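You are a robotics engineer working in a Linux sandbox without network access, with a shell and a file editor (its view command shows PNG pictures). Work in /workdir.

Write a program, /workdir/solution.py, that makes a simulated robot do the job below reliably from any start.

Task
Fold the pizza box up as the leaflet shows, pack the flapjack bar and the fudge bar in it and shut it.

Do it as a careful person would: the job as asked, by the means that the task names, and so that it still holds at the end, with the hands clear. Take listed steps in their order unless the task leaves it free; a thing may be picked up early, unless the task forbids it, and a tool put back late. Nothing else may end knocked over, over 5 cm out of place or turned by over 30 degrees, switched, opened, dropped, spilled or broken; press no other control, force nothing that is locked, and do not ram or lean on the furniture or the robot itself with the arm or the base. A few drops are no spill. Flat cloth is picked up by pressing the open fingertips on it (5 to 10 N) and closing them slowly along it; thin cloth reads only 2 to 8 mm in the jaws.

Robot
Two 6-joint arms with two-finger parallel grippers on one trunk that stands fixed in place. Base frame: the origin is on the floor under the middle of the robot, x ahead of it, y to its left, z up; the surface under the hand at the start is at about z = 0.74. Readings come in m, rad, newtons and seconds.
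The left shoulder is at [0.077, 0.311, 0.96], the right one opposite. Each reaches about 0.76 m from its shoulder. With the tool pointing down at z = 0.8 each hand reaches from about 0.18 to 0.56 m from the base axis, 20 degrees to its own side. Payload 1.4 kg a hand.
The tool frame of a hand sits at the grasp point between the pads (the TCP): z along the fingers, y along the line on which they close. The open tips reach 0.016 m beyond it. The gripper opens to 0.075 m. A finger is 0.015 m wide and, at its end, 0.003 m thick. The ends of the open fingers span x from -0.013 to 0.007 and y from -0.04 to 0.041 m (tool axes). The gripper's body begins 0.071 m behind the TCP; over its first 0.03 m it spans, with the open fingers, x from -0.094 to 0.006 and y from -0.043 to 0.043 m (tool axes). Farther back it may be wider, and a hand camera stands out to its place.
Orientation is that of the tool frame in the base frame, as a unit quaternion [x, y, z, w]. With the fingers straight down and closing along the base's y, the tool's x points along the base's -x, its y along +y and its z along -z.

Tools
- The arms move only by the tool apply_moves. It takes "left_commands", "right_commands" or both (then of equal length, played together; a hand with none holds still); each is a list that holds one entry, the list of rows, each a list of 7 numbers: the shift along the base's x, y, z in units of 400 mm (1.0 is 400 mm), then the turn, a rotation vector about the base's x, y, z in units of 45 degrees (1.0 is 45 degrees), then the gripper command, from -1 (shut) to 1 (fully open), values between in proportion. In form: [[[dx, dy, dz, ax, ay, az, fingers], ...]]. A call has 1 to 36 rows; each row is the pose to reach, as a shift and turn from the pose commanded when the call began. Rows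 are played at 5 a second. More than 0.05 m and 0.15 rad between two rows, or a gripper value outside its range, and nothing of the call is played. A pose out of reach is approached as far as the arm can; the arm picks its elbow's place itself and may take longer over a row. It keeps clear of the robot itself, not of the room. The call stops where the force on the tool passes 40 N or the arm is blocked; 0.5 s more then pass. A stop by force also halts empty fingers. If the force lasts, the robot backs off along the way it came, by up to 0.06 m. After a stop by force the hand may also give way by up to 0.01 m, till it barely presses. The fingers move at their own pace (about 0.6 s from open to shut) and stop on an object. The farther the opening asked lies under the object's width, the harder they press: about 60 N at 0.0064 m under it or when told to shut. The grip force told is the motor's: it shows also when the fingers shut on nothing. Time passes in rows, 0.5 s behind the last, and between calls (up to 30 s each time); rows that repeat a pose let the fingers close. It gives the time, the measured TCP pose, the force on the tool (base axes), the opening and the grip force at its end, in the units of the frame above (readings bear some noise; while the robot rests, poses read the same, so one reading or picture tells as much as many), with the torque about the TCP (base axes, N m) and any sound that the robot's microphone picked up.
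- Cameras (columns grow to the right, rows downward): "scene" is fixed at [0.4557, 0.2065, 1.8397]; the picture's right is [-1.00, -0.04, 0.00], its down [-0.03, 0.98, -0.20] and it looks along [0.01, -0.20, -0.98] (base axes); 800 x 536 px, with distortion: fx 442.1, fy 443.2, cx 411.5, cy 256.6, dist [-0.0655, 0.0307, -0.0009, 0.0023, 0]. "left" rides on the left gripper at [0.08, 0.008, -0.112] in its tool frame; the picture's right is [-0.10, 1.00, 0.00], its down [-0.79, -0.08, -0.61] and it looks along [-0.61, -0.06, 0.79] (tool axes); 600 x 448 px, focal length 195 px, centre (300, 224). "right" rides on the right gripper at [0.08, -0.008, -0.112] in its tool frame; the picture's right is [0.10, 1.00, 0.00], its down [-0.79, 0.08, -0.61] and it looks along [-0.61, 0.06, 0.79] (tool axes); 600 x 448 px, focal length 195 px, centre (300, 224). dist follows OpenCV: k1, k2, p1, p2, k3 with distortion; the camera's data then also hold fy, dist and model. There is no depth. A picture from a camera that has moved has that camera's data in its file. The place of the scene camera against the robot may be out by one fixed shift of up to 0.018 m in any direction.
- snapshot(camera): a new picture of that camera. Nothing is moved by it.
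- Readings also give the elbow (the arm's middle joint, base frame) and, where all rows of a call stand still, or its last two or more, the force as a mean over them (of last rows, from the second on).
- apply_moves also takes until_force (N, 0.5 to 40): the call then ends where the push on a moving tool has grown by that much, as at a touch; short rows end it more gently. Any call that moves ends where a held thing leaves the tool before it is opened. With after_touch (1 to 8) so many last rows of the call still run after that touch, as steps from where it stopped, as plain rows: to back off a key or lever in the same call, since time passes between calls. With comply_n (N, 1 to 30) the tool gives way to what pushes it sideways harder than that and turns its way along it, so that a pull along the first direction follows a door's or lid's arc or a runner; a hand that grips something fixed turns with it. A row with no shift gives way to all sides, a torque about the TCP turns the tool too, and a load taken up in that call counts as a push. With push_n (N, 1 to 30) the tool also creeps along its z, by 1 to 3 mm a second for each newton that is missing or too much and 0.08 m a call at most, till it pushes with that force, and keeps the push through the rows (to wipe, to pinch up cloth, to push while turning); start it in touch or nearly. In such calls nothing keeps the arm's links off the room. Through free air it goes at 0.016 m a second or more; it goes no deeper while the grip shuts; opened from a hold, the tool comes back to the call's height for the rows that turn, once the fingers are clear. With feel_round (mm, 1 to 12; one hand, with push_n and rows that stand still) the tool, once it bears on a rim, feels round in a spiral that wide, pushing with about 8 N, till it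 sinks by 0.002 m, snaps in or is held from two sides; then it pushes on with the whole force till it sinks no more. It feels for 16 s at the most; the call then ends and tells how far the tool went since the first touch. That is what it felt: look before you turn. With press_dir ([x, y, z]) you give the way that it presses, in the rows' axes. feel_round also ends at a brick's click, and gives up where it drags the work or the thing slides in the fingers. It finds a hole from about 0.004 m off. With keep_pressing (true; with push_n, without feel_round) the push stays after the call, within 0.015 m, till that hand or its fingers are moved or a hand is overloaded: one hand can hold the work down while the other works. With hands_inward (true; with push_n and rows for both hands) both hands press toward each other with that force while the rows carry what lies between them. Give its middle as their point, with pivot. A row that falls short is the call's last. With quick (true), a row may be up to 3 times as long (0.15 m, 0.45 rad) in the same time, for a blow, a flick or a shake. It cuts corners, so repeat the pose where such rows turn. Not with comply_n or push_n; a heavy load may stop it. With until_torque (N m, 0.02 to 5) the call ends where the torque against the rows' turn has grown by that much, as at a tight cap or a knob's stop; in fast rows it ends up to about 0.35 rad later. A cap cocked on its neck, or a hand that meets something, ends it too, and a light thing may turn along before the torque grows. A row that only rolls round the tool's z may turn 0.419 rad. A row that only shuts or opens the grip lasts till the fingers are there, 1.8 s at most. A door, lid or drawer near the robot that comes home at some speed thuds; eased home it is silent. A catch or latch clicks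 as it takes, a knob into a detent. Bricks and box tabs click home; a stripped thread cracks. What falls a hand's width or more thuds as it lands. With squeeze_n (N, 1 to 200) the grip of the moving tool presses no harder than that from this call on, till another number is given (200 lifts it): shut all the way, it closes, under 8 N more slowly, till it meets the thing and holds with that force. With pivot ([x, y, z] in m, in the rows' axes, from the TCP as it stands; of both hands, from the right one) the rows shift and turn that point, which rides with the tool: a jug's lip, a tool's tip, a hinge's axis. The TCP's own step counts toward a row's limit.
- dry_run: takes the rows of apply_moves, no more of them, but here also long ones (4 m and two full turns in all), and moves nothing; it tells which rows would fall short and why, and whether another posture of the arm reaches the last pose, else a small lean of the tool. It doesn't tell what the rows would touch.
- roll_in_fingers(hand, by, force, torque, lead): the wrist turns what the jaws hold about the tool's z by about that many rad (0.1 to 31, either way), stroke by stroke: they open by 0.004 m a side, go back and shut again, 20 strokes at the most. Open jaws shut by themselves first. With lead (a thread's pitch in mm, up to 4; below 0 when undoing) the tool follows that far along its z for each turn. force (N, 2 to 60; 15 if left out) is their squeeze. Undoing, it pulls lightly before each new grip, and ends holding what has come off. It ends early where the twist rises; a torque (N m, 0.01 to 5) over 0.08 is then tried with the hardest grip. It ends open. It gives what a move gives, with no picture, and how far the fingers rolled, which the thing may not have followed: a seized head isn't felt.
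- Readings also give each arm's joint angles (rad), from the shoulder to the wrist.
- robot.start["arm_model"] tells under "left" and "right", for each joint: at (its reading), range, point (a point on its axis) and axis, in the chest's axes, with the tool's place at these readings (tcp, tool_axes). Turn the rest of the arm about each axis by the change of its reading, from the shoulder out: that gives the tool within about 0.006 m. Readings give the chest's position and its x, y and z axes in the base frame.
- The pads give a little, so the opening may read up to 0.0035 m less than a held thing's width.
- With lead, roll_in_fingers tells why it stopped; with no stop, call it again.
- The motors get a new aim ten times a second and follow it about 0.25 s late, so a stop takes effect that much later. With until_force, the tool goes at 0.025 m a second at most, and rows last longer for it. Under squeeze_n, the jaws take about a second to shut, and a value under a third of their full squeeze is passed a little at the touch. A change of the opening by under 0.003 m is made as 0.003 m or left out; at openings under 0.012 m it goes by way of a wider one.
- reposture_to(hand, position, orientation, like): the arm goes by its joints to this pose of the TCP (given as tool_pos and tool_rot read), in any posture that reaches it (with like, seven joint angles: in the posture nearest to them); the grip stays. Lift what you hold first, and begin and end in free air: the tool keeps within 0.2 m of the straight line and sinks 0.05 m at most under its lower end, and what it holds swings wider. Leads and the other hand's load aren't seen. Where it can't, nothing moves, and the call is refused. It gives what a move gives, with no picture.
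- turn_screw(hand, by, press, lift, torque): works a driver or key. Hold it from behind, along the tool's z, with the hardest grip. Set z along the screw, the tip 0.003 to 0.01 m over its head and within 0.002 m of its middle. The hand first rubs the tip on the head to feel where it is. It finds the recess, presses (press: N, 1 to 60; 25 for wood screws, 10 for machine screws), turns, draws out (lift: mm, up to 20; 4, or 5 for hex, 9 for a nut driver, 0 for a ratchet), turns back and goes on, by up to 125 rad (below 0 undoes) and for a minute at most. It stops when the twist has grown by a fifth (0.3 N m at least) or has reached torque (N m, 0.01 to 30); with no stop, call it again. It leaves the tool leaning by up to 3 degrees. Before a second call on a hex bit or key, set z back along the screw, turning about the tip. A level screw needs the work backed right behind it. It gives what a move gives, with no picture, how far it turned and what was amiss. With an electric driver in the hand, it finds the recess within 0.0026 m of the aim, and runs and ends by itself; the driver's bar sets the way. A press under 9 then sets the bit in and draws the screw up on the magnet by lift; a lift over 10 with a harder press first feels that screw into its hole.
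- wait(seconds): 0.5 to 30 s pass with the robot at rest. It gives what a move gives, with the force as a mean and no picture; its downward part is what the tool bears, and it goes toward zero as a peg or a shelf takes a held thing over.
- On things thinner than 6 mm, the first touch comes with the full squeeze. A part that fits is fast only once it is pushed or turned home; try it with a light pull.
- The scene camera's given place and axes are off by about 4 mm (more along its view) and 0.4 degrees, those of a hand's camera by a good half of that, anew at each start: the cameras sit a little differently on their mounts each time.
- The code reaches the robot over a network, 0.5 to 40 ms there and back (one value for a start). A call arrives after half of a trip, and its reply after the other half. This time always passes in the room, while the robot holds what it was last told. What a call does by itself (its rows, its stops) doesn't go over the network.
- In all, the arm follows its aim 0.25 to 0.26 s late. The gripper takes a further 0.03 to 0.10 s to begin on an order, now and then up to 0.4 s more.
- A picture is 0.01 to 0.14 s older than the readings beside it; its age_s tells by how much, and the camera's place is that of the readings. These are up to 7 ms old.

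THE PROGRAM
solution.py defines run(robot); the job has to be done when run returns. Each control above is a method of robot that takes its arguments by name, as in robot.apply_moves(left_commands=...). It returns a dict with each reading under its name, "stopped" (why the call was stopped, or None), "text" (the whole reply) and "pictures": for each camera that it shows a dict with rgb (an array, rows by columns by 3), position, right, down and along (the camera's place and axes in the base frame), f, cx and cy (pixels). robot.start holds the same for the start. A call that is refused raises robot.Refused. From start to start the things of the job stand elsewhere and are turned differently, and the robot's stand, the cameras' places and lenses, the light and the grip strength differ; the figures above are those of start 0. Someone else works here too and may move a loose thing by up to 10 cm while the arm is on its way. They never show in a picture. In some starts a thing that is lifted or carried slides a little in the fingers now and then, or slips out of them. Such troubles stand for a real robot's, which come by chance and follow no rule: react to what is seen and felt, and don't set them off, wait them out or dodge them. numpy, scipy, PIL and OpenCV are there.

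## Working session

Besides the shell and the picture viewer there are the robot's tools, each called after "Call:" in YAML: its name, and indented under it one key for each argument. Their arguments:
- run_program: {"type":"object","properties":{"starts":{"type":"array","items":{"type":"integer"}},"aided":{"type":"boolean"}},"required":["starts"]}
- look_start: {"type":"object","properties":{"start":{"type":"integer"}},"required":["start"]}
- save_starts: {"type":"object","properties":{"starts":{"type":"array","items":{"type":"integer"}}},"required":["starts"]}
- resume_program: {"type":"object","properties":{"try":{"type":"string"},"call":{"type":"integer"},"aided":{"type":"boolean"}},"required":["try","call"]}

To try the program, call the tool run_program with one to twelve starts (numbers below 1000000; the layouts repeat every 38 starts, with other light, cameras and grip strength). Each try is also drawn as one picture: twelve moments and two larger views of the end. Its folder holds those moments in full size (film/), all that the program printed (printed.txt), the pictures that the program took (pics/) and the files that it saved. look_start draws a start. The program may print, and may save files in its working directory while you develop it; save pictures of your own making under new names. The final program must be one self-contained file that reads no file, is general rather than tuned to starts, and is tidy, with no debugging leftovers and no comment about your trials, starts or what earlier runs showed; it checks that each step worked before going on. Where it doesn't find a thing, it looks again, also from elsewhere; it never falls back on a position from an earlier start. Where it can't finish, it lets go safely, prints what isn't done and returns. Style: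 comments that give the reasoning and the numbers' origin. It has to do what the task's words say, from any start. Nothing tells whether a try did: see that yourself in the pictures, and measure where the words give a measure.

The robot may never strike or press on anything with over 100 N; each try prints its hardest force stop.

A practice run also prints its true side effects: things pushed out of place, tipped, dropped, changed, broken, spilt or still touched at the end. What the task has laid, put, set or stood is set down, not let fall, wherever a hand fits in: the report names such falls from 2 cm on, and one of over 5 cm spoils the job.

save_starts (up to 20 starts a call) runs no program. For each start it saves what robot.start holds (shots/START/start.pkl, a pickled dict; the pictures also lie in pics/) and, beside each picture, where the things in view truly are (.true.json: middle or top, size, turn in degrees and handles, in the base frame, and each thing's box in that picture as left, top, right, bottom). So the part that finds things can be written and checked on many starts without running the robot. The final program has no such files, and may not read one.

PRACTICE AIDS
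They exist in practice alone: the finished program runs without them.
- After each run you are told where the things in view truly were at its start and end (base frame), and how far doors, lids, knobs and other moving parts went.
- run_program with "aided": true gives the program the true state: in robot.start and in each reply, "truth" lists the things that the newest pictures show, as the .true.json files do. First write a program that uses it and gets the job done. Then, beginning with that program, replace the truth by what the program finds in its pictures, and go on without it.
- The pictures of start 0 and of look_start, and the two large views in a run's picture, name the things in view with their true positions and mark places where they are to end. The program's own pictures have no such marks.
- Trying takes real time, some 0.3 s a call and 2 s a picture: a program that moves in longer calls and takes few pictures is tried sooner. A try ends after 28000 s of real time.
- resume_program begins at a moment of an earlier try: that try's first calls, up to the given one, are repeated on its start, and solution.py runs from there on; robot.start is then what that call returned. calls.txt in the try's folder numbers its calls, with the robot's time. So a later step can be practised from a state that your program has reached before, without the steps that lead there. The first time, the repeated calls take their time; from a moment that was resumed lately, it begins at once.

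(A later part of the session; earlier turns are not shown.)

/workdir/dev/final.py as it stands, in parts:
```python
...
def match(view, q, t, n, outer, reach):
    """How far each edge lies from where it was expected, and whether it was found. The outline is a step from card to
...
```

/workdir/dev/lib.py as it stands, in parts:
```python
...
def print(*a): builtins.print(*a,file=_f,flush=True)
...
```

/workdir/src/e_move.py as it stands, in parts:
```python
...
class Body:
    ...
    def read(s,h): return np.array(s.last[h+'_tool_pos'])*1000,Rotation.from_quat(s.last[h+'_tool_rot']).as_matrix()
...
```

```bash
cd /workdir && cat src/i_bars.py
```

```text
# ---------------------------------------------------------------- the bars
BALANCED=8
LYING=('base','lid','back')
def bar_pose(place,floor,h,sign,along,pitch,slant,w,up=0):
    """The jaws across a bar that lies at (x, y, heading), the lower fingertip 3 mm above what it lies on."""
    a=heading(place[2]); y=cross(Z,a)*sign; R=rot(a,slant)@rot(y,pitch)@np.array([cross(y,-Z),y,-Z]).T
    low=(SHUT[:,:3]@R[2]+SHUT[:,4]*BAR[1]/2*R[2,1]-SHUT[:,3]).min(); at=np.array([-2.,0,9])
    return Pt([*(place[:2]+a[:2]*along),floor+3-low+at@R[2]+up],R,w,at)
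def in_box(st,place):
    """A place in the room as seen in the box's frame."""
    return np.array([*((np.array([*place[:2],0])-st.c)@st.R)[:2],place[2]-place_of(st)[2]])
def in_room(st,spot): return np.array([*(st.c+st.R@[*spot[:2],0])[:2],spot[2]+place_of(st)[2]])
def bar_rim(place,wider=0):
    """Points round a bar's outline at the table's height."""
    corners=np.array(rectangle(BAR[0],BAR[1]+2*wider)[0]); P=np.linspace(corners,np.roll(corners,1,0),5).reshape(-1,2)
    return np.c_[P,0*P[:,0]]@rot(Z,place[2]).T+[*place[:2],TABLE]
def bar_points(place):
    """Points 12 mm apart through the middle of a bar that lies on the table."""
    P=np.array([(u,v,BAR[2]/2) for u in np.linspace(-48,48,9) for v in(-18,-6,6,18)])
    return P@rot(Z,place[2]).T+[*place[:2],TABLE]
def to_walls(spot):
    """The least distance from a bar in the box to a wall; the rolled front takes 10 mm off the floor."""
    P=bar_rim(spot); return min(82-P[:,0].max(),87+P[:,0].min(),85-abs(P[:,1]).max())
def free_slots(b):
    """Places for a bar, side by side with the other one, with 12 mm between them for a finger. 34 mm off the middle leaves as much room to the wall."""
    def free(spot): return all(beyond(bar_rim(spot,12),block([*p[:2],TABLE],p[2],BAR/2)).min()>0 for p in b.packed.values())
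    slots=([(*arc(off,a)-[2,0],a+90) for off in(34,39,44)] for a in(0,90,180,270))
    return [spot for row in slots for spot in list(filter(free,row))[:1]]
def plan_bar(b,st,name,slot,draws=100):
    """The best grasp for taking a bar to this place in the box: (worth, clearance, hand, turn of the bar, grasp)."""
    card=Card(st); lies=np.array(b.room.bars[name],float); floor=TABLE+THICK
    def clearance(h,flip,*how):
        goal=in_room(st,slot)+[0,0,flip]; m=np.inf
        for pt,touch in((bar_pose(lies,TABLE,h,*how,OPEN),LYING),(bar_pose(goal,floor,h,*how,60),('base',)),(bar_pose(goal,floor,h,*how,60,up=75),()),(bar_pose(lies,TABLE,h,*how,OPEN,up=40),()),(bar_pose(lies,TABLE,h,*how,54),LYING)):
            m=min(m,b.spare(h,pt,card,touch,bar=name))
            if m<-15: break
        return m
    def score(h,flip,*how): return min(clearance(h,flip,*how),8)-0.04*abs(how[2])-0.3*abs(how[3])-0.15*abs(how[1])
    value,how=max((search(score,[h],[0,180],[1,-1],(-BALANCED,BALANCED),(-60,60),(-12,12),draws=draws) for h in HANDS),key=lambda f:f[0])
    return value,clearance(*how),*how
def note_bar(b,name,place):
    """Book a bar as packed if it lies well inside the box and leaves room for the other one."""
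    spot=in_box(b.est.box(),place); b.room.bars.pop(name,None); b.packed[name]=spot
    if not b.locked or to_walls(spot)<5 or len(b.packed)<2 and not free_slots(b): del b.packed[name]; b.room.bars[name]=place
def seek_bar(b,name):
    """Look for a bar with the scene camera, then with a hand's camera where it was last."""
    for g in HANDS: make_way(b,g)
    def views():
        yield from scene_views(b)
        for place in filter(np.any,[b.room.bars.get(name,0),place_of(b.est.box())]):
            h=min(HANDS,key=lambda h:abs(shoulder(h)[1]-place[1])); go_to_view(b,h,np.array([*place[:2],TABLE])); yield b.look(h); make_way(b,h)
    for vw in views():
        score,*place=find_bar(vw,name); log('seek',name,'%.2f'%score,I(place),tbar(name))
        if score>0.42: return note_bar(b,name,place)
    raise Stuck('the %s bar was not found'%name)
def draw_poses(place,h,along,bearing,far,low,*lean):
    """Shut fingers 5 mm behind a bar's far side, their tips `low` above the table, and the same after a pull of `far` mm. `along` counts toward the shoulder."""
    p=np.array([*place[:2],TABLE]); a,n=(v*np.sign(v@(p-shoulder(h))) for v in(heading(place[2]),heading(place[2]+90))); R=leaning(h,p,*lean)
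    L=(SHUT[:,:3]-TIP)@R.T; r=SHUT[:,3]; z=low-(L[:,2]-r).min(); behind=(r-L@n)[z+L[:,2]-r<BAR[2]].max()+BAR[1]/2+5
    return [Pt(p-a*along+n*behind+Z*z-rot(Z,bearing)@n*d,R,0) for d in(0,far)]
def plan_draw(b,st,name,draws=100):
    """A bar pulled a little toward its near end swings into line with the arm, which suits the grasp."""
    card=Card(st); lies=np.array(b.room.bars[name],float); rim=(rim_points(st)@st.R.T+st.c)*[1,1,0]+Z*TABLE; middle=np.array([*lies[:2],TABLE])
    def score(h,along,bearing,far,low,*lean):
        start,end=draw_poses(lies,h,along,bearing,far,low,*lean); m=min(b.spare(h,pt,card,(),bar=name) for pt in(start,end,start.but(Z*30)))
        if m>-15: m=min(m,*(b.spare(h,start.but((end.tcp-start.tcp)*t),card,(),bar=name) for t in(0.25,0.5,0.75)))
        if m<-15: return m
        P=middle+np.outer([0.25,0.5,0.75],end.tcp-start.tcp); free=min(cdist(P,rim).min(),beyond(P,b.room.solids(name)).min(),b.room.on_table(P).min())-62
        return min(m,6)+0.3*min(free,0)-0.08*np.linalg.norm((P[-1]-shoulder(h))[:2])-0.2*abs(along-7)-0.06*abs(bearing)-0.5*low+48
    return max((search(score,[h],(-10,35),(-30,30),(60,140),(0,8),(15,62),(-35,35),(-112,112),draws=3*draws) for h in HANDS),key=lambda f:f[0])
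def draw_bar(b,name):
    """Hook a bar that is too far off for any grasp, and pull it nearer."""
    value,(h,*how)=plan_draw(b,b.est.box(),name); log('draw %.0f'%value,h,I(how))
    if value<-14: raise Stuck('the %s bar is out of reach'%name)
    make_way(b,OTHER[h]); let_go(b,h)
    b.travel(h,draw_poses(b.room.bars[name],h,*how)[0].but(Z*45))
    if sight_bar(b,h,name): b.room.bars[name]+=drag(b,h,*draw_poses(b.room.bars[name],h,*how),1.5,24)*[0.7,0.7,0]; b.outcomes=({},); seek_bar(b,name)
def sight_bar(b,h,name):
    """Measure the bar's place from the hand above it; a faint match will do where the bar was expected. False if it has been moved, so that the plan no longer holds.
    A view flatter than 20 degrees tells nothing of the distance."""
    vw=b.look(h); score,*place=find_bar(vw,name); lies=np.array(b.room.bars[name],float); log('bar %.2f'%score,I(place),I(lies),tbar(name))
    change=way(lies,place); change[2]=(change[2]+90)%180-90; sight=unit([*lies[:2],TABLE]-vw.p); ahead=unit(sight*[1,1,0])
    vague=ahead*(change@ahead)*ramp(sight[2],-0.75,-0.35); off=np.linalg.norm((change-0.7*vague)*[1,1,2])
    if score<(0.2 if off<25 else 0.42) or off>30 and sight[2]>-0.6: seek_bar(b,name); return False
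    b.room.bars[name]=lies+change-vague
    return off<30
def carry_bar(b,name,h,how,goal,floor,lift):
    """Take a bar across its width with a light grip, lift it this high and set it down at goal(). If the way is barred, it is put back."""
    make_way(b,OTHER[h]); let_go(b,h); lies=np.array(b.room.bars[name],float); boxed=floor>TABLE
    def pick(w,**k): return bar_pose(lies,TABLE,h,*how,w,**k)
    def put(w,**k): return bar_pose(goal(),floor,h,*how,w,**k)
    def held(): return abs(b.width(h)-BAR[1])<7
    def carry(*pts,step=14): return b.go(h,*(pt.but(grip=30) for pt in pts),step=step) and held()
    b.travel(h,pick(OPEN,up=50))
    if not sight_bar(b,h,name): return
    lies=b.room.bars[name]
    lower=-Z*min(2*b.tries['miss the '+name],4); shift=follow(b,h,[pick(OPEN,up=25)],step=14); shift=follow(b,h,[pick(OPEN).but(lower)],shift*0.8,step=10,most=14); rep(b,h,'down')
    shift=follow(b,h,[pick(60).but(lower)],shift*0.8,step=5,most=14); grasp=pick(48).but(lower+shift*0.8,grip=30)
    b.go(h,grasp.but(w=54),step=5)
    for squeeze in(5,7,8):
        b.go(h,*[grasp]*6,squeeze_n=squeeze); rep(b,h,'grip')
        if b.last[h+'_finger_force']>5.5 or not held(): break
    del b.room.bars[name]; b.tries['miss the '+name]+=not held()
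    b.cargo[h]=(bar_points(lies)-pick(48).tcp)@pick(48).R; trail=[pick(48,up=lift)]
    with suppress(Stuck):
        lack,pts=b.route(h,put(48,up=95 if boxed else lift),trail[0]) if lift>1 else (0,[put(48,up=lift)]); log('lack %.0f'%lack)
        lifted=lack>-8 and held() and carry(*trail); trail+=pts if lifted else []
        if lifted and carry(*pts,step=22):
            if boxed: observe(b,h)
            carry(*(put(48,up=z) for z in((75,12) if boxed else (min(lift,12),))),*[put(48,up=-3)]*2,step=10); rep(b,h,'set')
    if held() and b.here(h).point(b.aim[h].at)[2]>TABLE+30:
        nearest=int(np.argmin([np.linalg.norm(pt.tcp-b.aim[h].tcp) for pt in trail]))
        b.outcomes=({},); carry(*trail[nearest::-1],*[pick(48,up=-3)]*2); rep(b,h,'back')
    b.cargo={}; b.go(h,*[b.aim[h].but(w=np.clip(b.width(h)+11,60,OPEN))]*2,step=12,squeeze_n=200,again=1,carry_on=True)
    b.go(h,b.aim[h].but(Z*max(TABLE+(95 if boxed else 65)-b.aim[h].point()[2],0)),step=12,again=1,carry_on=True); b.room.bars[name]=lies
    vw=b.look(h); b.est.see(vw); score,*place=find_bar(b.est.view(h,vw.pic,vw.tool),name); log('bar %.2f'%score,I(way(goal(),place)),tbar(name))
    if score>0.42 and (boxed or unit([*place[:2],TABLE]-vw.p)[2]<-0.6): note_bar(b,name,place)
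    else: seek_bar(b,name)
def bar_reach(b,name,place,h,how,card,*ups):
    """The clearance of a grasp at these heights, and with the jaws nearly shut on the bar, so that no wall gets between them."""
    return min(b.spare(h,bar_pose(place,TABLE,h,*how,w,up),card,LYING,bar=name) for w,up in[(OPEN,up) for up in ups]+[(54,0)]*(len(ups)>1))
def grasps(b,name,card,end):
    """The best grasp of a bar where it lies, no further than `end` off its middle, for each hand and either way round: (clearance, hand, grasp)."""
    lies=np.array(b.room.bars[name],float)
    for h in HANDS:
        for sign in(1,-1):
            def score(*how): return min(bar_reach(b,name,lies,h,how,card,0,40),7)-0.3*abs(how[3])-2*abs(how[1])/end
            how=search(score,[sign],(-end,end),(-62,62),(-10,10),draws=120)[1]; yield bar_reach(b,name,lies,h,how,card,0,40),h,how
def plan_move(b,name,worth,height,later):
    """The place on the table that `worth` likes best, with 25 mm beside the bar for the fingers and within reach when the card stands as in `later`: (least clearance, hand, place, grasp).
    A bar that only slides may be taken near its end."""
    card=Card(b.est.box()); lies=np.array(b.room.bars[name],float); others=b.room.solids(name); found=[(-np.inf,-np.inf,None,None,None)]
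    def free(P): return min(beyond(P,others).min(),card.gaps(P).min())
    def clearance(h,goal,how):
        m=min(free(bar_rim(goal,18))-11,b.room.on_table(bar_rim(goal)).min()-20)
        if not height: m=min(m,*(free(bar_rim(lies+(goal-lies)*t)) for t in(0.25,0.5,0.75)))
        for place,state,ups in((goal,later,(0,40)),(lies,card,(0,40)),((lies+goal)/2,card,(height,))):
            if m>-15: m=min(m,bar_reach(b,name,place,h,how,state,*ups))
        return m
    for room,h,(sign,along,pitch,slant) in grasps(b,name,card,BALANCED if height else 44):
        def move(far,az,turned,pitch): return np.array([*(shoulder(h)+far*heading(az))[:2],lies[2]+turned]),(sign,along,pitch,slant)
        def score(*x): goal,how=move(*x); return min(clearance(h,goal,how),7)+worth(h,goal)-0.02*abs(how[2])-0.01*np.linalg.norm(goal-lies)
        if room<-4: continue
        value,x=search(score,(380,690),(-35,20) if h=='left' else (-20,35),(-90,90),(pitch-4,pitch+4) if room<12 else (max(pitch-45,-60),min(pitch+45,60)),draws=600); goal,how=move(*x)
        found.append((value-0.3*abs(slant),clearance(h,goal,how),h,goal,how))
    return max(found,key=lambda f:f[0])[1:]
def in_the_way(place):
    """How far a bar reaches into the two circles that the tray and the lid sweep at the places that suit the arms best."""
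    return max(0,*(r-np.linalg.norm(bar_rim(place)[:,:2]-c,axis=1).min() for c,r in(((440,-30),250),((330,-300),220))))
def clear_bar(b,name):
    """While the blank is flat, see that a bar lies out of the way of the folding, and where a hand can take it past the folded box. It is set on a bare part of the table."""
    for g in HANDS: make_way(b,g)
    lies=b.room.bars[name]; own=block([*lies[:2],TABLE],lies[2],BAR/2+20); later=Card(State([440,-20,TABLE],rot(Z,88),{**ROLLED,'back':22,'flap':60,**dict.fromkeys(EARS+WINGS,90)})); reach=max(room for room,_,_ in grasps(b,name,later,BALANCED))
    if reach>2 and in_the_way(lies)<35: return b.cleared.add(name)
    vw=b.look('scene'); bare=colours(vw)['table']
    def worth(h,place):
        P=np.r_[bar_rim(place,25),bar_rim(place,-10)]; share=np.maximum(lookup(vw,bare,P),beyond(P,own)[:,0]<=0).mean()
        return 30*min(share-0.9,0)-0.15*in_the_way(place)-0.06*max(np.linalg.norm((shoulder(h)-[*place[:2],0])[:2])-600,0)
    room,h,goal,how=plan_move(b,name,worth,30,later); log('clear %.0f'%room,h,I(lies),'%.0f/%.0f'%(in_the_way(lies),reach),*(h and (I(goal),'%.0f'%in_the_way(goal),I(how)) or()))
    if room>-1 and worth(h,goal)+min(room,3)>min(reach,3)-0.15*in_the_way(lies)+2: carry_bar(b,name,h,how,lambda:goal,TABLE,30)
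    elif not(reach<-1 and room<=-1 and fetch_bar(b,name)): b.cleared.add(name)
def fetch_bar(b,name):
    """Bring a bar that is too far off for a grasp at its middle nearer to a shoulder, and into line with the arm. False if it is as well placed as can be."""
    def worth(h,place):
        arm=np.array([*place[:2],960])-shoulder(h); return -0.08*max(np.linalg.norm(arm),540)-4*abs(heading(place[2]+90)@unit(arm))
    card=Card(b.est.box()); room,h,goal,how=plan_move(b,name,worth,0,card); log('tow %.0f'%room,*(h and (h,I(goal),I(how)) or()))
    if room>-2 and worth(h,goal)>worth(h,b.room.bars[name])+2: carry_bar(b,name,h,how,lambda:goal,TABLE,1)
    elif max(reach for reach,_,_ in grasps(b,name,card,BALANCED))<0: draw_bar(b,name)
    else: return False
    return True
def pack_bar(b,name):
    """Put a bar into the box, at a place that leaves a good one for the other bar."""
    st=b.est.box(); plans=[]
    for slot in free_slots(b):
        value,*plan=plan_bar(b,st,name,slot); opposite=(-4-slot[0],-slot[1],slot[2])
        later=min([plan_bar(b,st,n,opposite,60)[0] for n in b.room.bars if n!=name],default=0); plans.append((value+0.7*max(min(later,3),-10),slot,*plan))
    _,slot,room,h,flip,*how=max(plans,key=lambda f:f[0]); log('pack',I([p[0] for p in plans]),I(slot),'%.0f'%room,h,I(how))
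    hemmed=Card(st).gaps(bar_rim(b.room.bars[name])+Z*BAR[2]).min()<50 and (room<2 or b.tries['miss the '+name]>1)
    if hemmed and find_room(b,Step('pack the '+name,lambda b,st,draws:plan_bar(b,st,name,slot,draws),None,2,FOR_LID),min(room,0)-4): return
    if room<0 and b.tries['pack the '+name]<6 and fetch_bar(b,name): return
    if room<-8: raise Stuck('no hand can take the %s bar to the box'%name)
    carry_bar(b,name,h,how,lambda:in_room(b.est.box(),slot)+[0,0,flip],TABLE+THICK,45)
```

```bash
cd /workdir && grep -n "" runs/111_start119/out.txt | sed -n '/pack the flapjack/,$p' | cut -c1-230 | head -60; echo ======; grep -n "" runs/111_start126/out.txt | cut -c1-230 | head -50
```

```text
343:#pack the flapjack 0  t1324 cpu260
344:pack 8,6,9,8 -36,0,270 8 left -1,-1,-18,0
345:bar 0.60 564,444,128 568,440,128 true 564,438,748,-56,0
346:    down l 464,-69,15 e 2,0,4 F 1,-1,2 w75/0 | lid=-1
347:    grip l 463,-69,11 e 3,1,0 F -2,5,1 w48/8 | 
348:lack 18
349:  v112l  0.89/244  ERR wing+:95~2
350:    set l -35,1,14 e 1,2,3 F -2,-3,2 w48/7 | 
351:bar 0.71 5,-1,-3 true 465,-51,751,-6,0
352:@38 1361.2
353:#pack the fudge 0  t1361 cpu265
354:pack 5 32,0,90 8 left 1,1,-30,7
355:bar 0.66 652,196,0 652,188,-4 true 655,192,748,180,0
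356:    down l 219,-172,14 e 1,3,-1 F 2,6,2 w74/0 | 
357:    grip l 219,-173,13 e 3,6,-4 F 1,4,1 w48/6 | 
358:lack 18
359:   !! row 20 (left hand): the held thing left the tool|os 
360:bar 0.71 17,19,3 true 483,34,751,180,0
361:@39 1380.3
362:#pack the fudge 0  t1380 cpu266
363:pack -11 32,0,90 -10 left 1,0,-3,-2
364:  places 1 best 5
365:shift 465,-11,87 -> 485,25,90 4:s,r,1,-43,1,0 side+ 1
366:  v113r  0.82/149  ERR wing+:95~2
367:    grasp r -43,89,35 e 0,1,-2 F -1,1,2 w3/11 | 
368:    there r -13,69,37 e -2,2,-1 F -1,0,-1 w3/11 | B484,16,89 TILT1
369:  v114r  0.90/151  ERR wing+:95~2
370:@40 1399.0
371:#pack the fudge 0  t1399 cpu269
372:pack 6 32,0,90 8 left 1,-1,-9,5
373:bar 0.68 500,72,0 484,40,0 true 500,66,751,-178,0
374:@41 1407.8
375:#pack the fudge 0  t1408 cpu270
376:pack -11 32,0,90 -10 left 1,0,-16,-1
377:  places 1 best 6
378:shift 484,20,89 -> 485,55,82 4:s,l,-1,-3,-1,0 side+ 1
379:  v115l  0.70/157  ERR wing+:95~2
380:    grasp l -3,88,37 e -1,0,-1 F 1,1,1 w2/15 | 
381:    there l 37,89,37 e -5,2,0 F -4,-1,3 w2/15 | B481,44,82
382:  v116l  0.81/159  ERR wing+:95~3
383:@42 1422.2
384:#pack the fudge 0  t1422 cpu273
385:pack 6 32,0,90 8 left 1,0,-12,5
386:bar 0.65 504,100,-6 500,72,0 true 503,92,751,175,0
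387:@43 1428.0
388:#pack the fudge 0  t1428 cpu274
389:pack -12 32,0,90 -11 left 1,-1,-4,-1
390:  places 1 best 6
391:shift 482,51,82 -> 485,85,90 4:s,l,-1,0,-2,0 side+ 1
392:  v117l  0.75/159  ERR wing+:95~3
393:    grasp l 0,89,34 e 1,2,-3 F 3,3,1 w2/15 | 
394:    there l 21,89,34 e -1,1,-3 F -2,1,1 w2/15 | B481,74,89
395:  v118l  0.80/165  ERR wing+:95~3
396:@44 1442.3
397:#pack the fudge 0  t1442 cpu277
398:pack 6 32,0,90 8 left 1,1,-11,5
399:bar 0.61 500,132,0 504,100,-6 true 498,124,751,-178,0
400:GIVE UP pack the fudge
======
1:survey 3 blan 0.59 372,-204,46 leaf 1.51 450,-497,-32 flap 0.34 568,-36,46 fudg 0.61 664,-168,154
2:  v1s none 0.90/159 B374,-202,47 
3:  v2l none 0.80/136  ERR B-4,-10,0
4:  v3l none 0.91/171  
5:  v4r none 0.95/198  
6:  v5r none 0.94/165  
7:edge -44,234
8:@1 42.7
9:#clear away the flapjack 0  t43 cpu10
10:clear 7 right 568,-40,42 173/-9 640,-48,60 89 1,0,-46,0
11:bar 0.37 520,-44,130 568,-40,42 true 540,-28,748,136,0
12:seek flapjack 0.34 568,-40,42 true 540,-28,748,136,0
13:seek flapjack 0.34 568,-40,42 true 540,-28,748,136,0
14:seek flapjack 0.31 568,-44,30 true 540,-28,748,136,0
15:seek flapjack 0.58 528,-40,136 true 540,-28,748,136,0
16:@2 73.2
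17:#clear away the flapjack 0  t73 cpu18
18:clear -2 right 528,-40,136 216/1 637,-268,125 0 -1,-1,-47,1
19:@3 79.4
20:#clear away the fudge 0  t79 cpu27
21:clear 9 right 660,-168,160 49/-0 677,-191,217 0 -1,0,-40,0
22:bar 0.40 644,-160,162 660,-168,160 true 672,-162,748,-21,0
23:    down r 226,-175,21 e 3,-2,8 F -5,3,3 w75/0 | 
24:    grip r 225,-173,13 e 4,-1,5 F 3,-1,1 w47/8 | 
25:lack 2
26:    set r 220,-214,13 e 0,0,4 F -2,0,2 w47/8 | 
27:bar 0.43 -1,-5,-179 true 696,-176,748,35,0
28:@4 113.8
29:#clear away the fudge 0  t114 cpu33
30:@5 118.7
31:#pinch side+ 13:r,1,0,0  t119 cpu35
32:  v6r  0.89/145  
33:    catch r -2,113,-3 e -2,3,-1 F 0,3,25 w58/17 | 
34:    d6 50,44,56 r -2,78,-7 e -2,-2,-3 F 2,2,17 w39/0 | side+=7
35:  v7r  0.88/121  
36:    catch r -2,113,-3 e -2,3,-1 F 0,2,24 w57/16 | 
37:    d5 50,35,55 r -2,84,-2 e -1,2,1 F 3,3,18 w49/15 | side+=45
38:  v8r  0.89/119 side+=20 
39:    d18 70,34,58 r -3,73,-3 e -3,5,0 F 3,2,16 w47/0 | side+=58 B376,-208,47
40:  v9r  0.91/148 side+=29 
41:    d23 145,46,16 r -11,75,-3 e -11,11,2 F 4,4,15 w12/0 | side+=125
42:  v10r  0.91/137 side+=71 B380,-216,47 
43:@6 168.9
44:#pinch side- 13:r,-1,-2,0  t169 cpu37
45:  v11r  0.91/126  
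46:    catch r -2,-107,-6 e 0,3,-5 F 0,-5,23 w55/16 | 
47:    d3 50,45,54 r -1,-83,-5 e 1,1,-1 F 0,2,28 w49/15 | side-=49
48:  v12r  0.91/69 side-=23 ERR side-:18~4
49:  v13r  0.84/120  
50:    d18 70,35,58 r -1,-69,-5 e 2,0,-2 F -2,-1,17 w48/4 | side-=65
```

View /workdir/runs/111_start126/film.png

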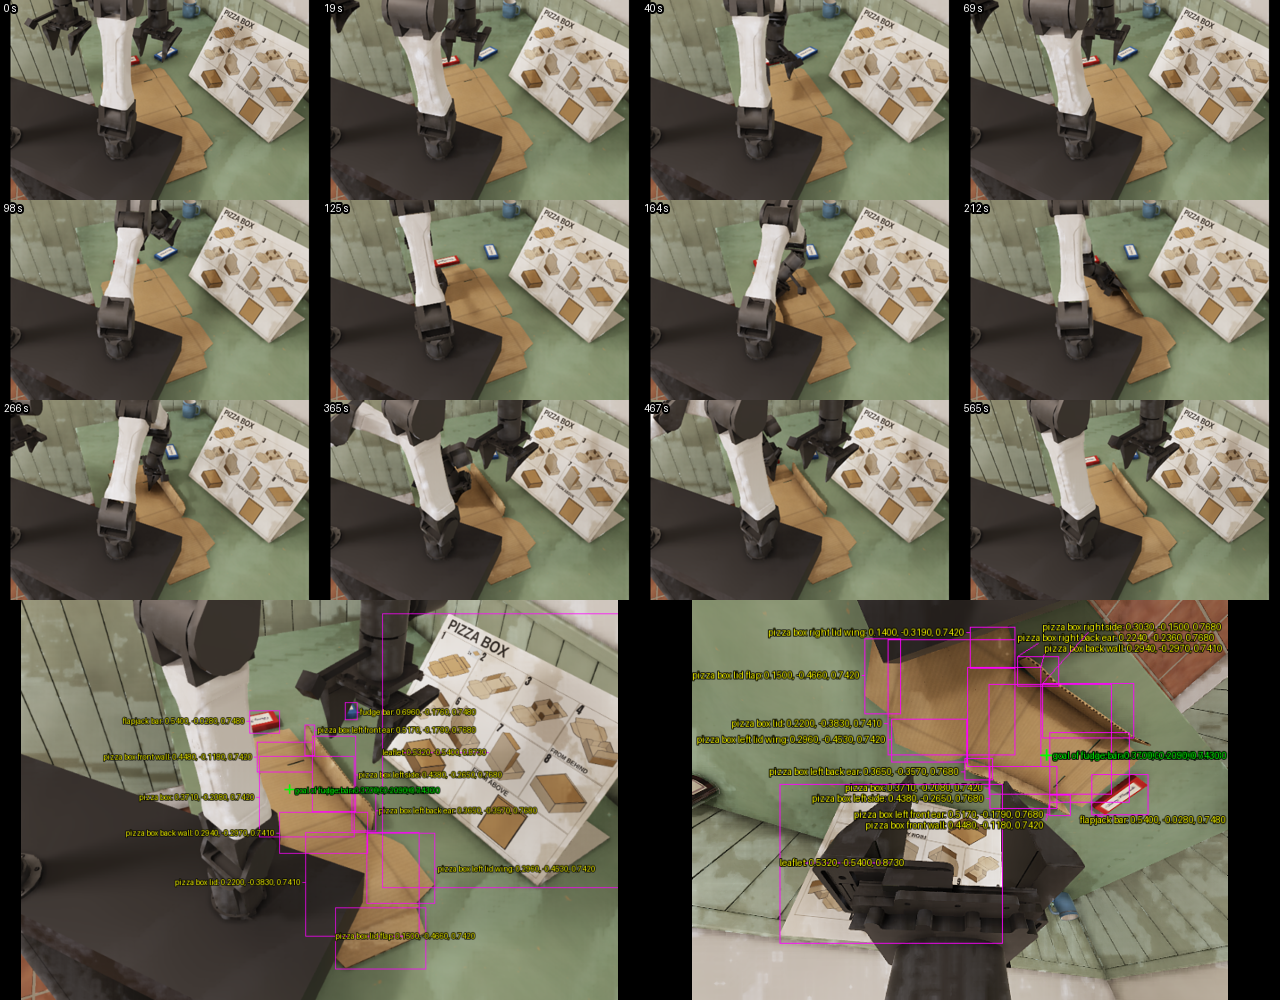

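```bash
cd /workdir && python3 - <<'E'
import glob,re,collections
n=collections.Counter(); sl=[]
for f in sorted(glob.glob('runs/*/out.txt')):
    r=int(f.split('/')[1].split('_')[0])
    if r<80: continue
    L=open(f).read().split('\n'); force=None
    for i,l in enumerate(L):
        m=re.match(r'\s+grip [lr] .* w(\d+)/(\d+)',l)
        if m and 40<int(m.group(1))<56 and i+1<len(L) and L[i+1].startswith('lack'):
            force=int(m.group(2)); n[force]+=1
            blk=[]
            for k in L[i+1:i+8]:
                if k.startswith('@') or k.startswith('#'): break
                blk.append(k)
            if any('left the tool' in k for k in blk) or not any(k.strip().startswith('set') for k in blk): sl.append((f,force,[k.strip()[:70] for k in blk]))
print(sorted(n.items()))
for s in sl: print(s)
E
grep -n "left the tool" runs/111_start119/calls.txt | head; grep -c . runs/111_start119/calls.txt; awk '$0~/13[67][0-9]\.[0-9] s/ || $0~/ 13[67][0-9]/' runs/111_start119/calls.txt | cut -c1-200 | head -30
```

```text
[(2, 1), (3, 30), (4, 62), (5, 35), (6, 53), (7, 73), (8, 63), (9, 42), (10, 10)]
('runs/084_start20/out.txt', 4, ['lack 1', '!! row 4 (left hand): the held thing left the tool|ose', 'bar 0.62 -18,382,26 true 427,333,748,-153,0'])
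('runs/084_start33/out.txt', 3, ['lack 2', 'v116l FAIL 0.25/59 B384,-28,75 ERR B39,73,5 flap:71~2', 'carry: the box is not as expected', 'back l 294,-90,14 e 0,0,4 F 0,1,2 w48/6 |', 'bar 0.63 155,251,-143 true 590,327,748,-154,0', 'v117l FAIL 0.33/44  ERR B39,73,5 flap:71~3', 'STUCK the box is not as expected'])
('runs/084_start33/out.txt', 4, ['lack 3', 'v121l FAIL 0.42/83 B350,-87,69 ERR B37,62,6 flap:71~5', 'carry: the box is not as expected', 'back l 371,-81,17 e -2,-1,6 F -1,0,4 w47/6 |', 'bar 0.65 197,321,41 true 592,325,748,-154,0', 'v122r  0.86/197'])
('runs/084_start33/out.txt', 5, ['lack 2', 'v123l FAIL 0.01/16 B284,-182,82 ERR B69,102,-14 flap:71~7', 'carry: the box is not as expected', 'back l 448,-53,14 e 3,0,5 F -1,1,2 w48/4 |', 'bar 0.60 267,397,138 true 596,328,748,-154,0', 'v124r FAIL 0.02/16  ERR B69,102,-14', 'STUCK the box is not as expected'])
('runs/084_start33/out.txt', 6, ['lack -48', 'bar 0.65 355,429,140 true 665,241,748,-138,0'])
('runs/084_start34/out.txt', 4, ['lack 0', '!! row 3 (right hand): the held thing left the tool|os', 'bar 0.51 -12,-1,5 true 621,-146,748,14,0'])
('runs/084_start36/out.txt', 4, ['lack -48', "!!  ['head pan, tilt: [-0.164, 1.014]']", "!!  ['head pan, tilt: [-0.164, 1.014]']", 'bar 0.52 229,226,-56 true 654,238,748,116,0'])
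('runs/091_start44/out.txt', 4, ['lack 18', '!! row 4 (left hand): the held thing left the tool|ose', 'bar 0.67 35,212,-25 true 492,230,748,-26,0'])
('runs/091_start48/out.txt', 4, ['lack 18', '!! row 10 (left hand): the held thing left the tool|os', 'bar 0.26 148,156,50 true 539,170,748,-38,180', 'seek flapjack 0.31 536,168,140 true 539,170,748,-38,180', 'seek flapjack 0.27 536,168,140 true 539,170,748,-38,180', 'seek flapjack 0.30 536,168,140 true 539,170,748,-38,180', 'seek flapjack 0.31 536,164,140 true 539,170,748,-38,180'])
('runs/093_start39/out.txt', 3, ['lack 2', '!! row 3 (left hand): the held thing left the tool|ose', 'back l 186,135,20 e 0,2,13 F 0,2,10 w47/8 |', 'bar 0.53 -124,-202,-45 true 335,71,748,-140,0', 'v6r  0.94/208'])
('runs/093_start39/out.txt', 4, ['lack 18', '!! row 4 (left hand): the held thing left the tool|ose', 'bar 0.61 118,205,-39 true 573,213,748,140,0'])
('runs/093_start54/out.txt', 3, ['lack 18', '!! row 4 (left hand): the held thing left the tool|ose', 'back l 201,-177,21 e 1,0,10 F 0,3,4 w47/6 |', 'bar 0.72 148,202,42 true 616,182,748,132,0', 'v87r  0.91/155'])
('runs/093_start62/out.txt', 6, ['lack 0', '!! row 4 (right hand): the held thing left the tool|os', 'bar 0.47 137,-35,34 true 645,-12,748,-109,0', 'seek fudge 0.50 640,-16,72 true 645,-12,748,-109,0'])
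('runs/096_start48/out.txt', 4, ['lack 18', '!! row 4 (left hand): the held thing left the tool|ose', 'bar 0.53 126,233,15 true 550,259,748,14,0'])
('runs/100_start67/out.txt', 3, ['lack 3', '!! row 4 (right hand): the held thing left the tool|os', 'bar 0.63 257,-144,28'])
('runs/100_start80/out.txt', 4, ['lack 15', '!! row 4 (left hand): the held thing left the tool|ose', 'bar 0.68 134,145,-5'])
('runs/100_start80/out.txt', 4, ['lack 18', '!! row 4 (left hand): the held thing left the tool|ose', 'bar 0.65 126,149,-5'])
('runs/100_start80/out.txt', 3, ['lack 18', '!! row 4 (left hand): the held thing left the tool|ose', 'bar 0.64 114,152,-5'])
('runs/106_start103/out.txt', 5, ['lack 10', '!! row 4 (left hand): the held thing left the tool|ose', 'bar 0.63 236,360,131 true 651,313,748,-140,0'])
('runs/106_start99/out.txt', 8, ['lack 2', '!! row 2 (left hand): the held thing left the tool|ose', 'set l 478,268,41 e 0,0,0 F 2,-1,0 w30/0 |', 'bar 0.46 -2,-8,176 true 663,254,748,-33,0', 'seek fudge 0.66 656,256,148 true 663,254,748,-33,0'])
('runs/108_start116/out.txt', 9, ['lack 2', '!! row 6 (left hand): the held thing left the tool|ose', 'bar 0.69 -76,-150,68 true 585,159,748,50,0'])
('runs/111_start119/out.txt', 6, ['lack 18', '!! row 20 (left hand): the held thing left the tool|os', 'bar 0.71 17,19,3 true 483,34,751,180,0'])
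('runs/111_start122/out.txt', 9, ['lack 2', '!! row 3 (right hand): the held thing left the tool|os', 'bar 0.45 -55,222,73 true 612,-25,748,30,0', 'seek flapjack 0.68 608,-24,32 true 612,-25,748,30,0'])
608
562 1361.2 s apply_moves
563 1361.2 s snapshot
564 1364.6 s apply_moves
565 1364.7 s snapshot
566 1366.1 s apply_moves
567 1367.3 s apply_moves
568 1368.2 s apply_moves
569 1369.5 s apply_moves
570 1371.6 s apply_moves
571 1373.0 s apply_moves
572 1378.5 s apply_moves
573 1379.6 s apply_moves
```

```bash
cd /workdir && cat src/d_room.py src/g_place.py; grep -n -i "squeeze\|dent" dev/notes1.txt dev/notes2.txt | cut -c1-260
```

```text
# ---------------------------------------------------------------- what the arms must keep clear of
def _hand_balls():
    balls=[]
    for z,x0,x1,r in((14,-4,3,2),(7,-7,2,2.7),(-1,-11,1,3.7),(-10,-18,0,5),(-20,-27,-1,6),(-31,-44,-2,7.5),(-43,-72,-4,9),(-57,-84,-6,12)):
        for x in np.linspace(x0,x1,int((x1-x0)/(1.5*r+3))+2): balls+=[(x,s*r,z,r,s) for s in(1,-1)]
    balls+=[(x,s*19,-55,8,s) for x in(-89,-1) for s in(1,-1)]+[(x,y,-74,15,0) for x in(-80,-57,-33,-10) for y in(-28,0,28)]
    balls+=[(-44,0,z,29,0) for z in(-105,-128,-150)]+[(x,0,-124,8,0) for x in(0,18,36,54)]+[(86,0,-121,21,0)]
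    return np.array(balls,float)
BALLS=_hand_balls()
# link (upper arm, forearm, wrist), offsets across it, to its side and along it from its far joint, radius
LINKS=np.array([(0,-10,0,-198,45),(0,-10,0,-132,45),(0,-10,0,-66,45),(0,-12,0,5,62),(1,-58,0,-240,55),(1,-44,37,-211,47),(1,-44,-37,-211,47),(1,-47,0,-190,40),(1,-35,0,-145,33),
                (1,-24,0,-100,33),(1,-12,0,-55,37),(1,0,0,-3,48),(2,-4,0,-54,46),(2,-8,0,0,31),(2,-44,0,7,28),(2,-70,0,-19,32),(2,-72,0,9,31)])
LINK_R=LINKS[:,4]
RADII=np.r_[BALLS[:,3],LINK_R]
FINGER=np.r_[BALLS[:,4],LINK_R*0]
DEPTH=np.r_[16-BALLS[:,2],LINK_R*0+300]
BIG=(RADII>=7.5)|(DEPTH<3)
def arm_balls(h,q,w):
    p,R,pts,ax=forward(h,q); c=BALLS[:,:3].copy(); c[:,1]+=BALLS[:,4]*w/2
    along=np.diff(pts[1:5],axis=0)/[[UPPER],[FORE],[WRIST]]; x,y,_=ax[1]; across=along@[[0,0,-y],[0,0,x],[y,-x,0]]; k=LINKS[:,0]
    return np.vstack([p+c@R.T,pts[2+k]+across[k]*LINKS[:,1:2]+ax[1]*LINKS[:,2:3]+along[k]*LINKS[:,3:4]])
def obstacle(*arms):
    """The larger balls of an arm in one or more postures, as rows of x, y, z and radius."""
    return np.vstack([np.c_[P,RADII][BIG] for P in arms])
def apart(P,other): return float(((cdist(P[BIG],other[:,:3])-other[:,3]).min(1)-RADII[BIG]).min())
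def block(centre,yaw,half):
    """The six faces of an upright block, as rows of outward normal and offset."""
    N=np.r_[rot(Z,yaw).T,-rot(Z,yaw).T]; return np.c_[N,-N@centre-np.r_[half,half]]
def beyond(P,faces):
    """Distance of points from solids given by their faces (one column for each solid); negative within."""
    e=(P@faces[...,:3].reshape(-1,3).T+faces[...,3].ravel()).reshape(*P.shape[:-1],-1,6)
    return np.sqrt((np.maximum(e,0)**2).sum(-1))+np.minimum(e.max(-1),0)
CHEST=block([0,0,829],0,[162,420,29])
def _edges():
    out=np.zeros((len(POLY),8,3)); out[:,:,2]=-1e3
    for i,P in enumerate(POLY):
        E=np.roll(P,-1,0)-P; n=np.c_[E[:,1],-E[:,0]]/np.linalg.norm(E,axis=1)[:,None]; out[i,:len(P)]=np.c_[n,-(n*P).sum(1)]
    return out
EDGES=_edges()
class Card:
    """The box in one state, ready for distance checks."""
    def __init__(s,state):
        F=state.frames(); s.R=np.array([F[n][0] for n in NAMES]); s.t=np.array([F[n][1] for n in NAMES])
    def gaps(s,P):
        L=(P[None]-s.t[:,None])@s.R
        out=np.maximum((L[...,:2]@EDGES[:,:,:2].transpose(0,2,1)+EDGES[:,None,:,2]).max(2),0)
        return np.hypot(out,L[...,2])-THICK/2
SOFT=FINGER!=0
CARD_MARGIN=RADII+np.where(DEPTH>200,14,np.where(SOFT,3,8))
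class Room:
    """The table's near edge (heading of its inward normal, distance), the leaflet and the bars (x, y, heading)."""
    def __init__(s,edge,leaflet,bars):
        s.edge,s.leaflet,s.bars=edge,leaflet,bars; s.cache={}; s.keep_out=[]
    def on_table(s,P): return P@heading(s.edge[0])-s.edge[1]
    def solids(s,but=None):
        """The faces of the chest, the leaflet and the bars."""
        key=tuple(tuple(place) for n,place in s.bars.items() if n!=but)
        if key not in s.cache:
            foot=np.array([*s.leaflet[:2],TABLE]); back=heading(s.leaflet[2]); stand=block(foot+100*back,s.leaflet[2],[100,SHEET[0]/2,SHEET[2]])
            slope=unit(Z*SHEET[1]-back*SHEET[2]); stand[3]=[*slope,-slope@foot]
            s.cache[key]=np.array([CHEST,stand]+[block([x,y,TABLE],yaw,[BAR[0]/2,BAR[1]/2,BAR[2]+THICK]) for x,y,yaw in key])
        return np.array([*s.cache[key],*s.keep_out]) if s.keep_out else s.cache[key]
    def spare(s,P,card,touch=None,bar=None):
        """The least clearance (mm) beyond what errors of pose may use up. With `touch`, the fingers may meet the table and those panels."""
        gaps=card.gaps(P)-CARD_MARGIN; table=P[:,2]-TABLE-RADII-10*~SOFT
        if touch is not None:
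            for n in touch: gaps[NAMES.index(n),SOFT]=np.inf
            table[DEPTH<25]=np.inf
        solid=(beyond(P,s.solids(bar))-RADII[:,None]).min(0)
        return float(min(gaps.min(),table.min(),(solid-[14,20,6,6,6][:len(solid)]).min()))
# ---------------------------------------------------------------- moving the box about
SIDES=('side+','side-')
def wall_pose(st,name,h,sign,along,pitch,slant,w=30,up=0):
    """The jaws astride a standing wall, 17 mm down from its top."""
    a=st.ang[name]; return Jaws(st,name,h,sign,along,pitch).pose(0,arc(36,a)+[0,up],a-90+slant,w)
def handles(st): return [n for n in SIDES if st.ang[n]>50]
def plan_shift(b,st,goal,draws=100):
    """The best grip on a side wall for the way to the goal, or for as much of it as one grip can do."""
    here=place_of(st); best=(-np.inf,)
    for part in(1,0.7,0.45,0.25):
        states=[st,placed(st,here+way(here,goal)*part)]; cards=[Card(s) for s in states]
        def score(name,*how):
            keys=[(wall_pose(s,name,*how,up=up),c,(name,)) for up in(0,45) for s,c in zip(states,cards)]
            return rate(b,how[0],keys)-0.05*abs(how[3])-0.25*abs(how[4])-0.03*abs(how[2])
        value,how=search(score,handles(st),list(HANDS),[1,-1],(-55,55),(-45,45),(-15,20),draws=2*draws)
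        best=max(best,(min(value,3)+part,how,part),key=lambda f:f[0])
        if value>3: break
    return best
def drag(b,h,start,end,press,above=14):
    """Come down from `above`, and slide the fingertips along with this press. Returns how far they went."""
    shift=follow(b,h,[start.but(Z*above)],step=14); push=(0.55*unit(end.point()-start.point())-Z)*press
    down=start.but(shift*0.7,f=-Z*press); b.go(h,down,down,step=6); before=b.here(h).point(start.at); rep(b,h,'on')
    last=end.but(shift*0.7,f=push); b.go(h,down.but(f=push),last,last,step=12); behind=(end.point()-b.here(h).point(end.at))*[1,1,0]
    if 8<np.linalg.norm(behind)<35: b.go(h,*[last.but(behind)]*2,step=8)
    moved=b.here(h).point(start.at)-before; rep(b,h,'dragged')
    b.go(h,b.here(h).but(Z*5,w=0),b.here(h).but(Z*60,w=0),step=14); return moved
def plan_slide(b,st,goal,draws=100):
    """The flat blank is slid by the middle of its area, 65 mm behind the middle of the floor, so that it hardly turns."""
    there=placed(st,[*goal[:2],place_of(st)[2]]); cards=[Card(st),Card(there)]
    def score(h,u,v,*lean):
        keys=[(hold_pose(s,h,u,v,0,*lean,up=up),c,('base','back')) for up in(0,50) for s,c in zip((st,there),cards)]
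        return rate(b,h,keys)-0.05*np.hypot(*lean[:2])-0.01*abs(lean[2])-0.1*np.hypot(u+65,v)
    return *search(score,list(HANDS),(-120,0),(-50,50),(-20,45),(-30,30),(-100,100),draws=2*draws),there
def slide_blank(b,goal):
    value,(h,u,v,*lean),there=plan_slide(b,b.est.box(),goal); log('slide',I(place_of(b.est.box())),'->',I(goal),'%.0f'%value,h,I([u,v,*lean]))
    if value<-8: raise Stuck('no hand can slide the blank')
    make_way(b,OTHER[h]); b.travel(h,hold_pose(b.est.box(),h,u,v,0,*lean,up=60)); st=observe(b,h)
    b.outcomes=({},); moved=drag(b,h,*(hold_pose(s,h,u,v,0,*lean) for s in(st,there)),9)
    b.est.locate(place_of(st)+moved*[1,1,0],12); review(b,h)
def shift_box(b,goal):
    """Slide the box to the goal by a side wall."""
    if not handles(b.est.box()): return slide_blank(b,goal)
    for _ in range(4):
        st=b.est.box()
        if np.linalg.norm(way(place_of(st),goal)*[1,1,3])<20: return
        value,how,part=plan_shift(b,st,goal); h=how[1]; log('shift',I(place_of(st)),'->',I(goal),fmt((value,how)),how[0],part)
        if value<-8: raise Stuck('no hand can take the box by a wall')
        make_way(b,OTHER[h]); let_go(b,h); b.travel(h,wall_pose(st,*how,w=45,up=45))
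        st=observe(b,h); here=place_of(st); change=way(here,goal)*part; grasp=wall_pose(st,*how); shut=grasp.but(w=0)
        b.go(h,wall_pose(st,*how,w=45,up=45),grasp,step=14,free=True); b.play({h:between(grasp,shut,4)+[shut]*3},squeeze_n=12); rep(b,h,'grasp')
        states=[placed(st,here+change*t) for t in np.linspace(0,1,int(np.linalg.norm(change*[1,1,4])/14)+2)]
        b.outcomes=({},); arrived=b.play({h:[wall_pose(s,*how,w=0,up=4) for s in states]+[wall_pose(states[-1],*how,w=0)]*2}); rep(b,h,'there')
        end=states[-1] if arrived else min(states,key=lambda s:np.linalg.norm(wall_pose(s,*how).tcp-b.here(h).tcp))
        b.go(h,wall_pose(end,*how,w=30),wall_pose(end,*how,w=45,up=45),step=12,squeeze_n=200,again=1,carry_on=True)
        b.est.locate(place_of(end),7); review(b,h)
def rim_points(st):
    """Points along all edges of the card, in the box's own frame."""
    F=frames(st.ang); return np.array([F[NAMES[int(i)]][1]+F[NAMES[int(i)]][0][:,:2]@(u,v) for i,u,v,_,_ in SAMP[::4]])
def elbow_room(b,points,place):
    """How far (mm) the card at this place keeps from the chest, the leaflet and each bar, and from hanging too far over the table's edge."""
    P=points@rot(Z,place[2]).T+[*place[:2],TABLE]; solid=beyond(P,b.room.solids()).min(0); edge=b.room.on_table(P)
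    return np.r_[solid-[10,20,10,10][:len(solid)],edge.min()+65,edge[points[:,0]>-95].min()+25]
def to_leaflet(b,st): return elbow_room(b,rim_points(st),place_of(st))[1]+20
def find_place(b,st,step,now):
    """A place to which the box can be slid and where the step has more room than `now`. The likeliest places are tried first."""
    here=place_of(st); points=rim_points(st); tight=np.minimum(elbow_room(b,points,here)-3,0); best=(now+4,None); tried=[]
    places=PLACES if handles(st) else PLACES[PLACES[:,2]==60]*[1,1,0]+here*Z
    for place in places[np.argsort(step.unease(places)+(0.01 if handles(st) else 0.1)*np.linalg.norm((places-here)*[1,1,2],axis=1))]:
        if any(np.linalg.norm((place-p)*[1,1,2.5])<38 for p in tried+[here]) or elbow_room(b,points,place).min()<0: continue
        if any((elbow_room(b,points,here+way(here,place)*t)<tight).any() for t in(0.5,0.25,0.75,0.12,0.37,0.62,0.87)): continue
        tried.append(place); best=max(best,(step.plan(b,placed(st,place),70)[0],place),key=lambda f:f[0])
        if best[0]>=step.good+3*(len(tried)<5) and best[1] is not None or len(tried)>=16: break
    log('  places',len(tried),'best %.0f'%best[0])
    return best[1]
PLACES=np.stack(np.meshgrid(np.arange(320,581,15.),np.arange(-230,101,15.),np.arange(15,126,7.5)),-1).reshape(-1,3)
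def unease(u,middle,spread):
    """Ranks places by how far the box's point `u` along its length, and its heading, are from the middle of a region where the planners find most room."""
    def rank(places):
        a=np.radians(places[:,2]); return (((places+u*np.c_[np.cos(a),np.sin(a),0*a]-middle)/spread)**2).sum(1)
    return rank
FOR_TRAY,FOR_BACK,FOR_WINGS,FOR_LID=unease(0,(415,-70,75),(45,110,40)),unease(-340,(355,-280,78),(45,70,18)),unease(-240,(365,-150,55),(40,70,28)),unease(0,(430,-50,90),(80,120,15))
dev/notes1.txt:165:A way point: the point `at` of the tool lies at p, with tool axes R and this opening. `force` is what the tool is to put on things, and `grip` the opening asked for, which squeezes if it is the smaller.
dev/notes2.txt:18:@ high=L*np.sin(np.radians(now)) || The pinning fingertip has to bear the squeeze by friction; 21 to 24 N does that, and stays clear of the 40 N stop.
dev/notes2.txt:19:@ rows=b.path( || Come down, press, and close on the flap's edge. An opening 20 mm under the flap's width keeps the squeeze on as it rises.
dev/notes2.txt:25:@ goal,squeeze,hold= || The jaws span only so much: each pass leaves the flap steeper, so that the next can pin further in and fold further. The first needs most force, as it pushes nearly along the card.
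dev/notes2.txt:62:@ ifb.clicks<clicks || A tab that was squeezed past its slot springs into it when the jaws ease.
dev/notes2.txt:108:@ forsqueezein || Under about 5 N the wrapper slides out of the pads, yet a hard grip spoils soft food. So the squeeze is raised in small steps, and only until the motor tells of such a hold.
```

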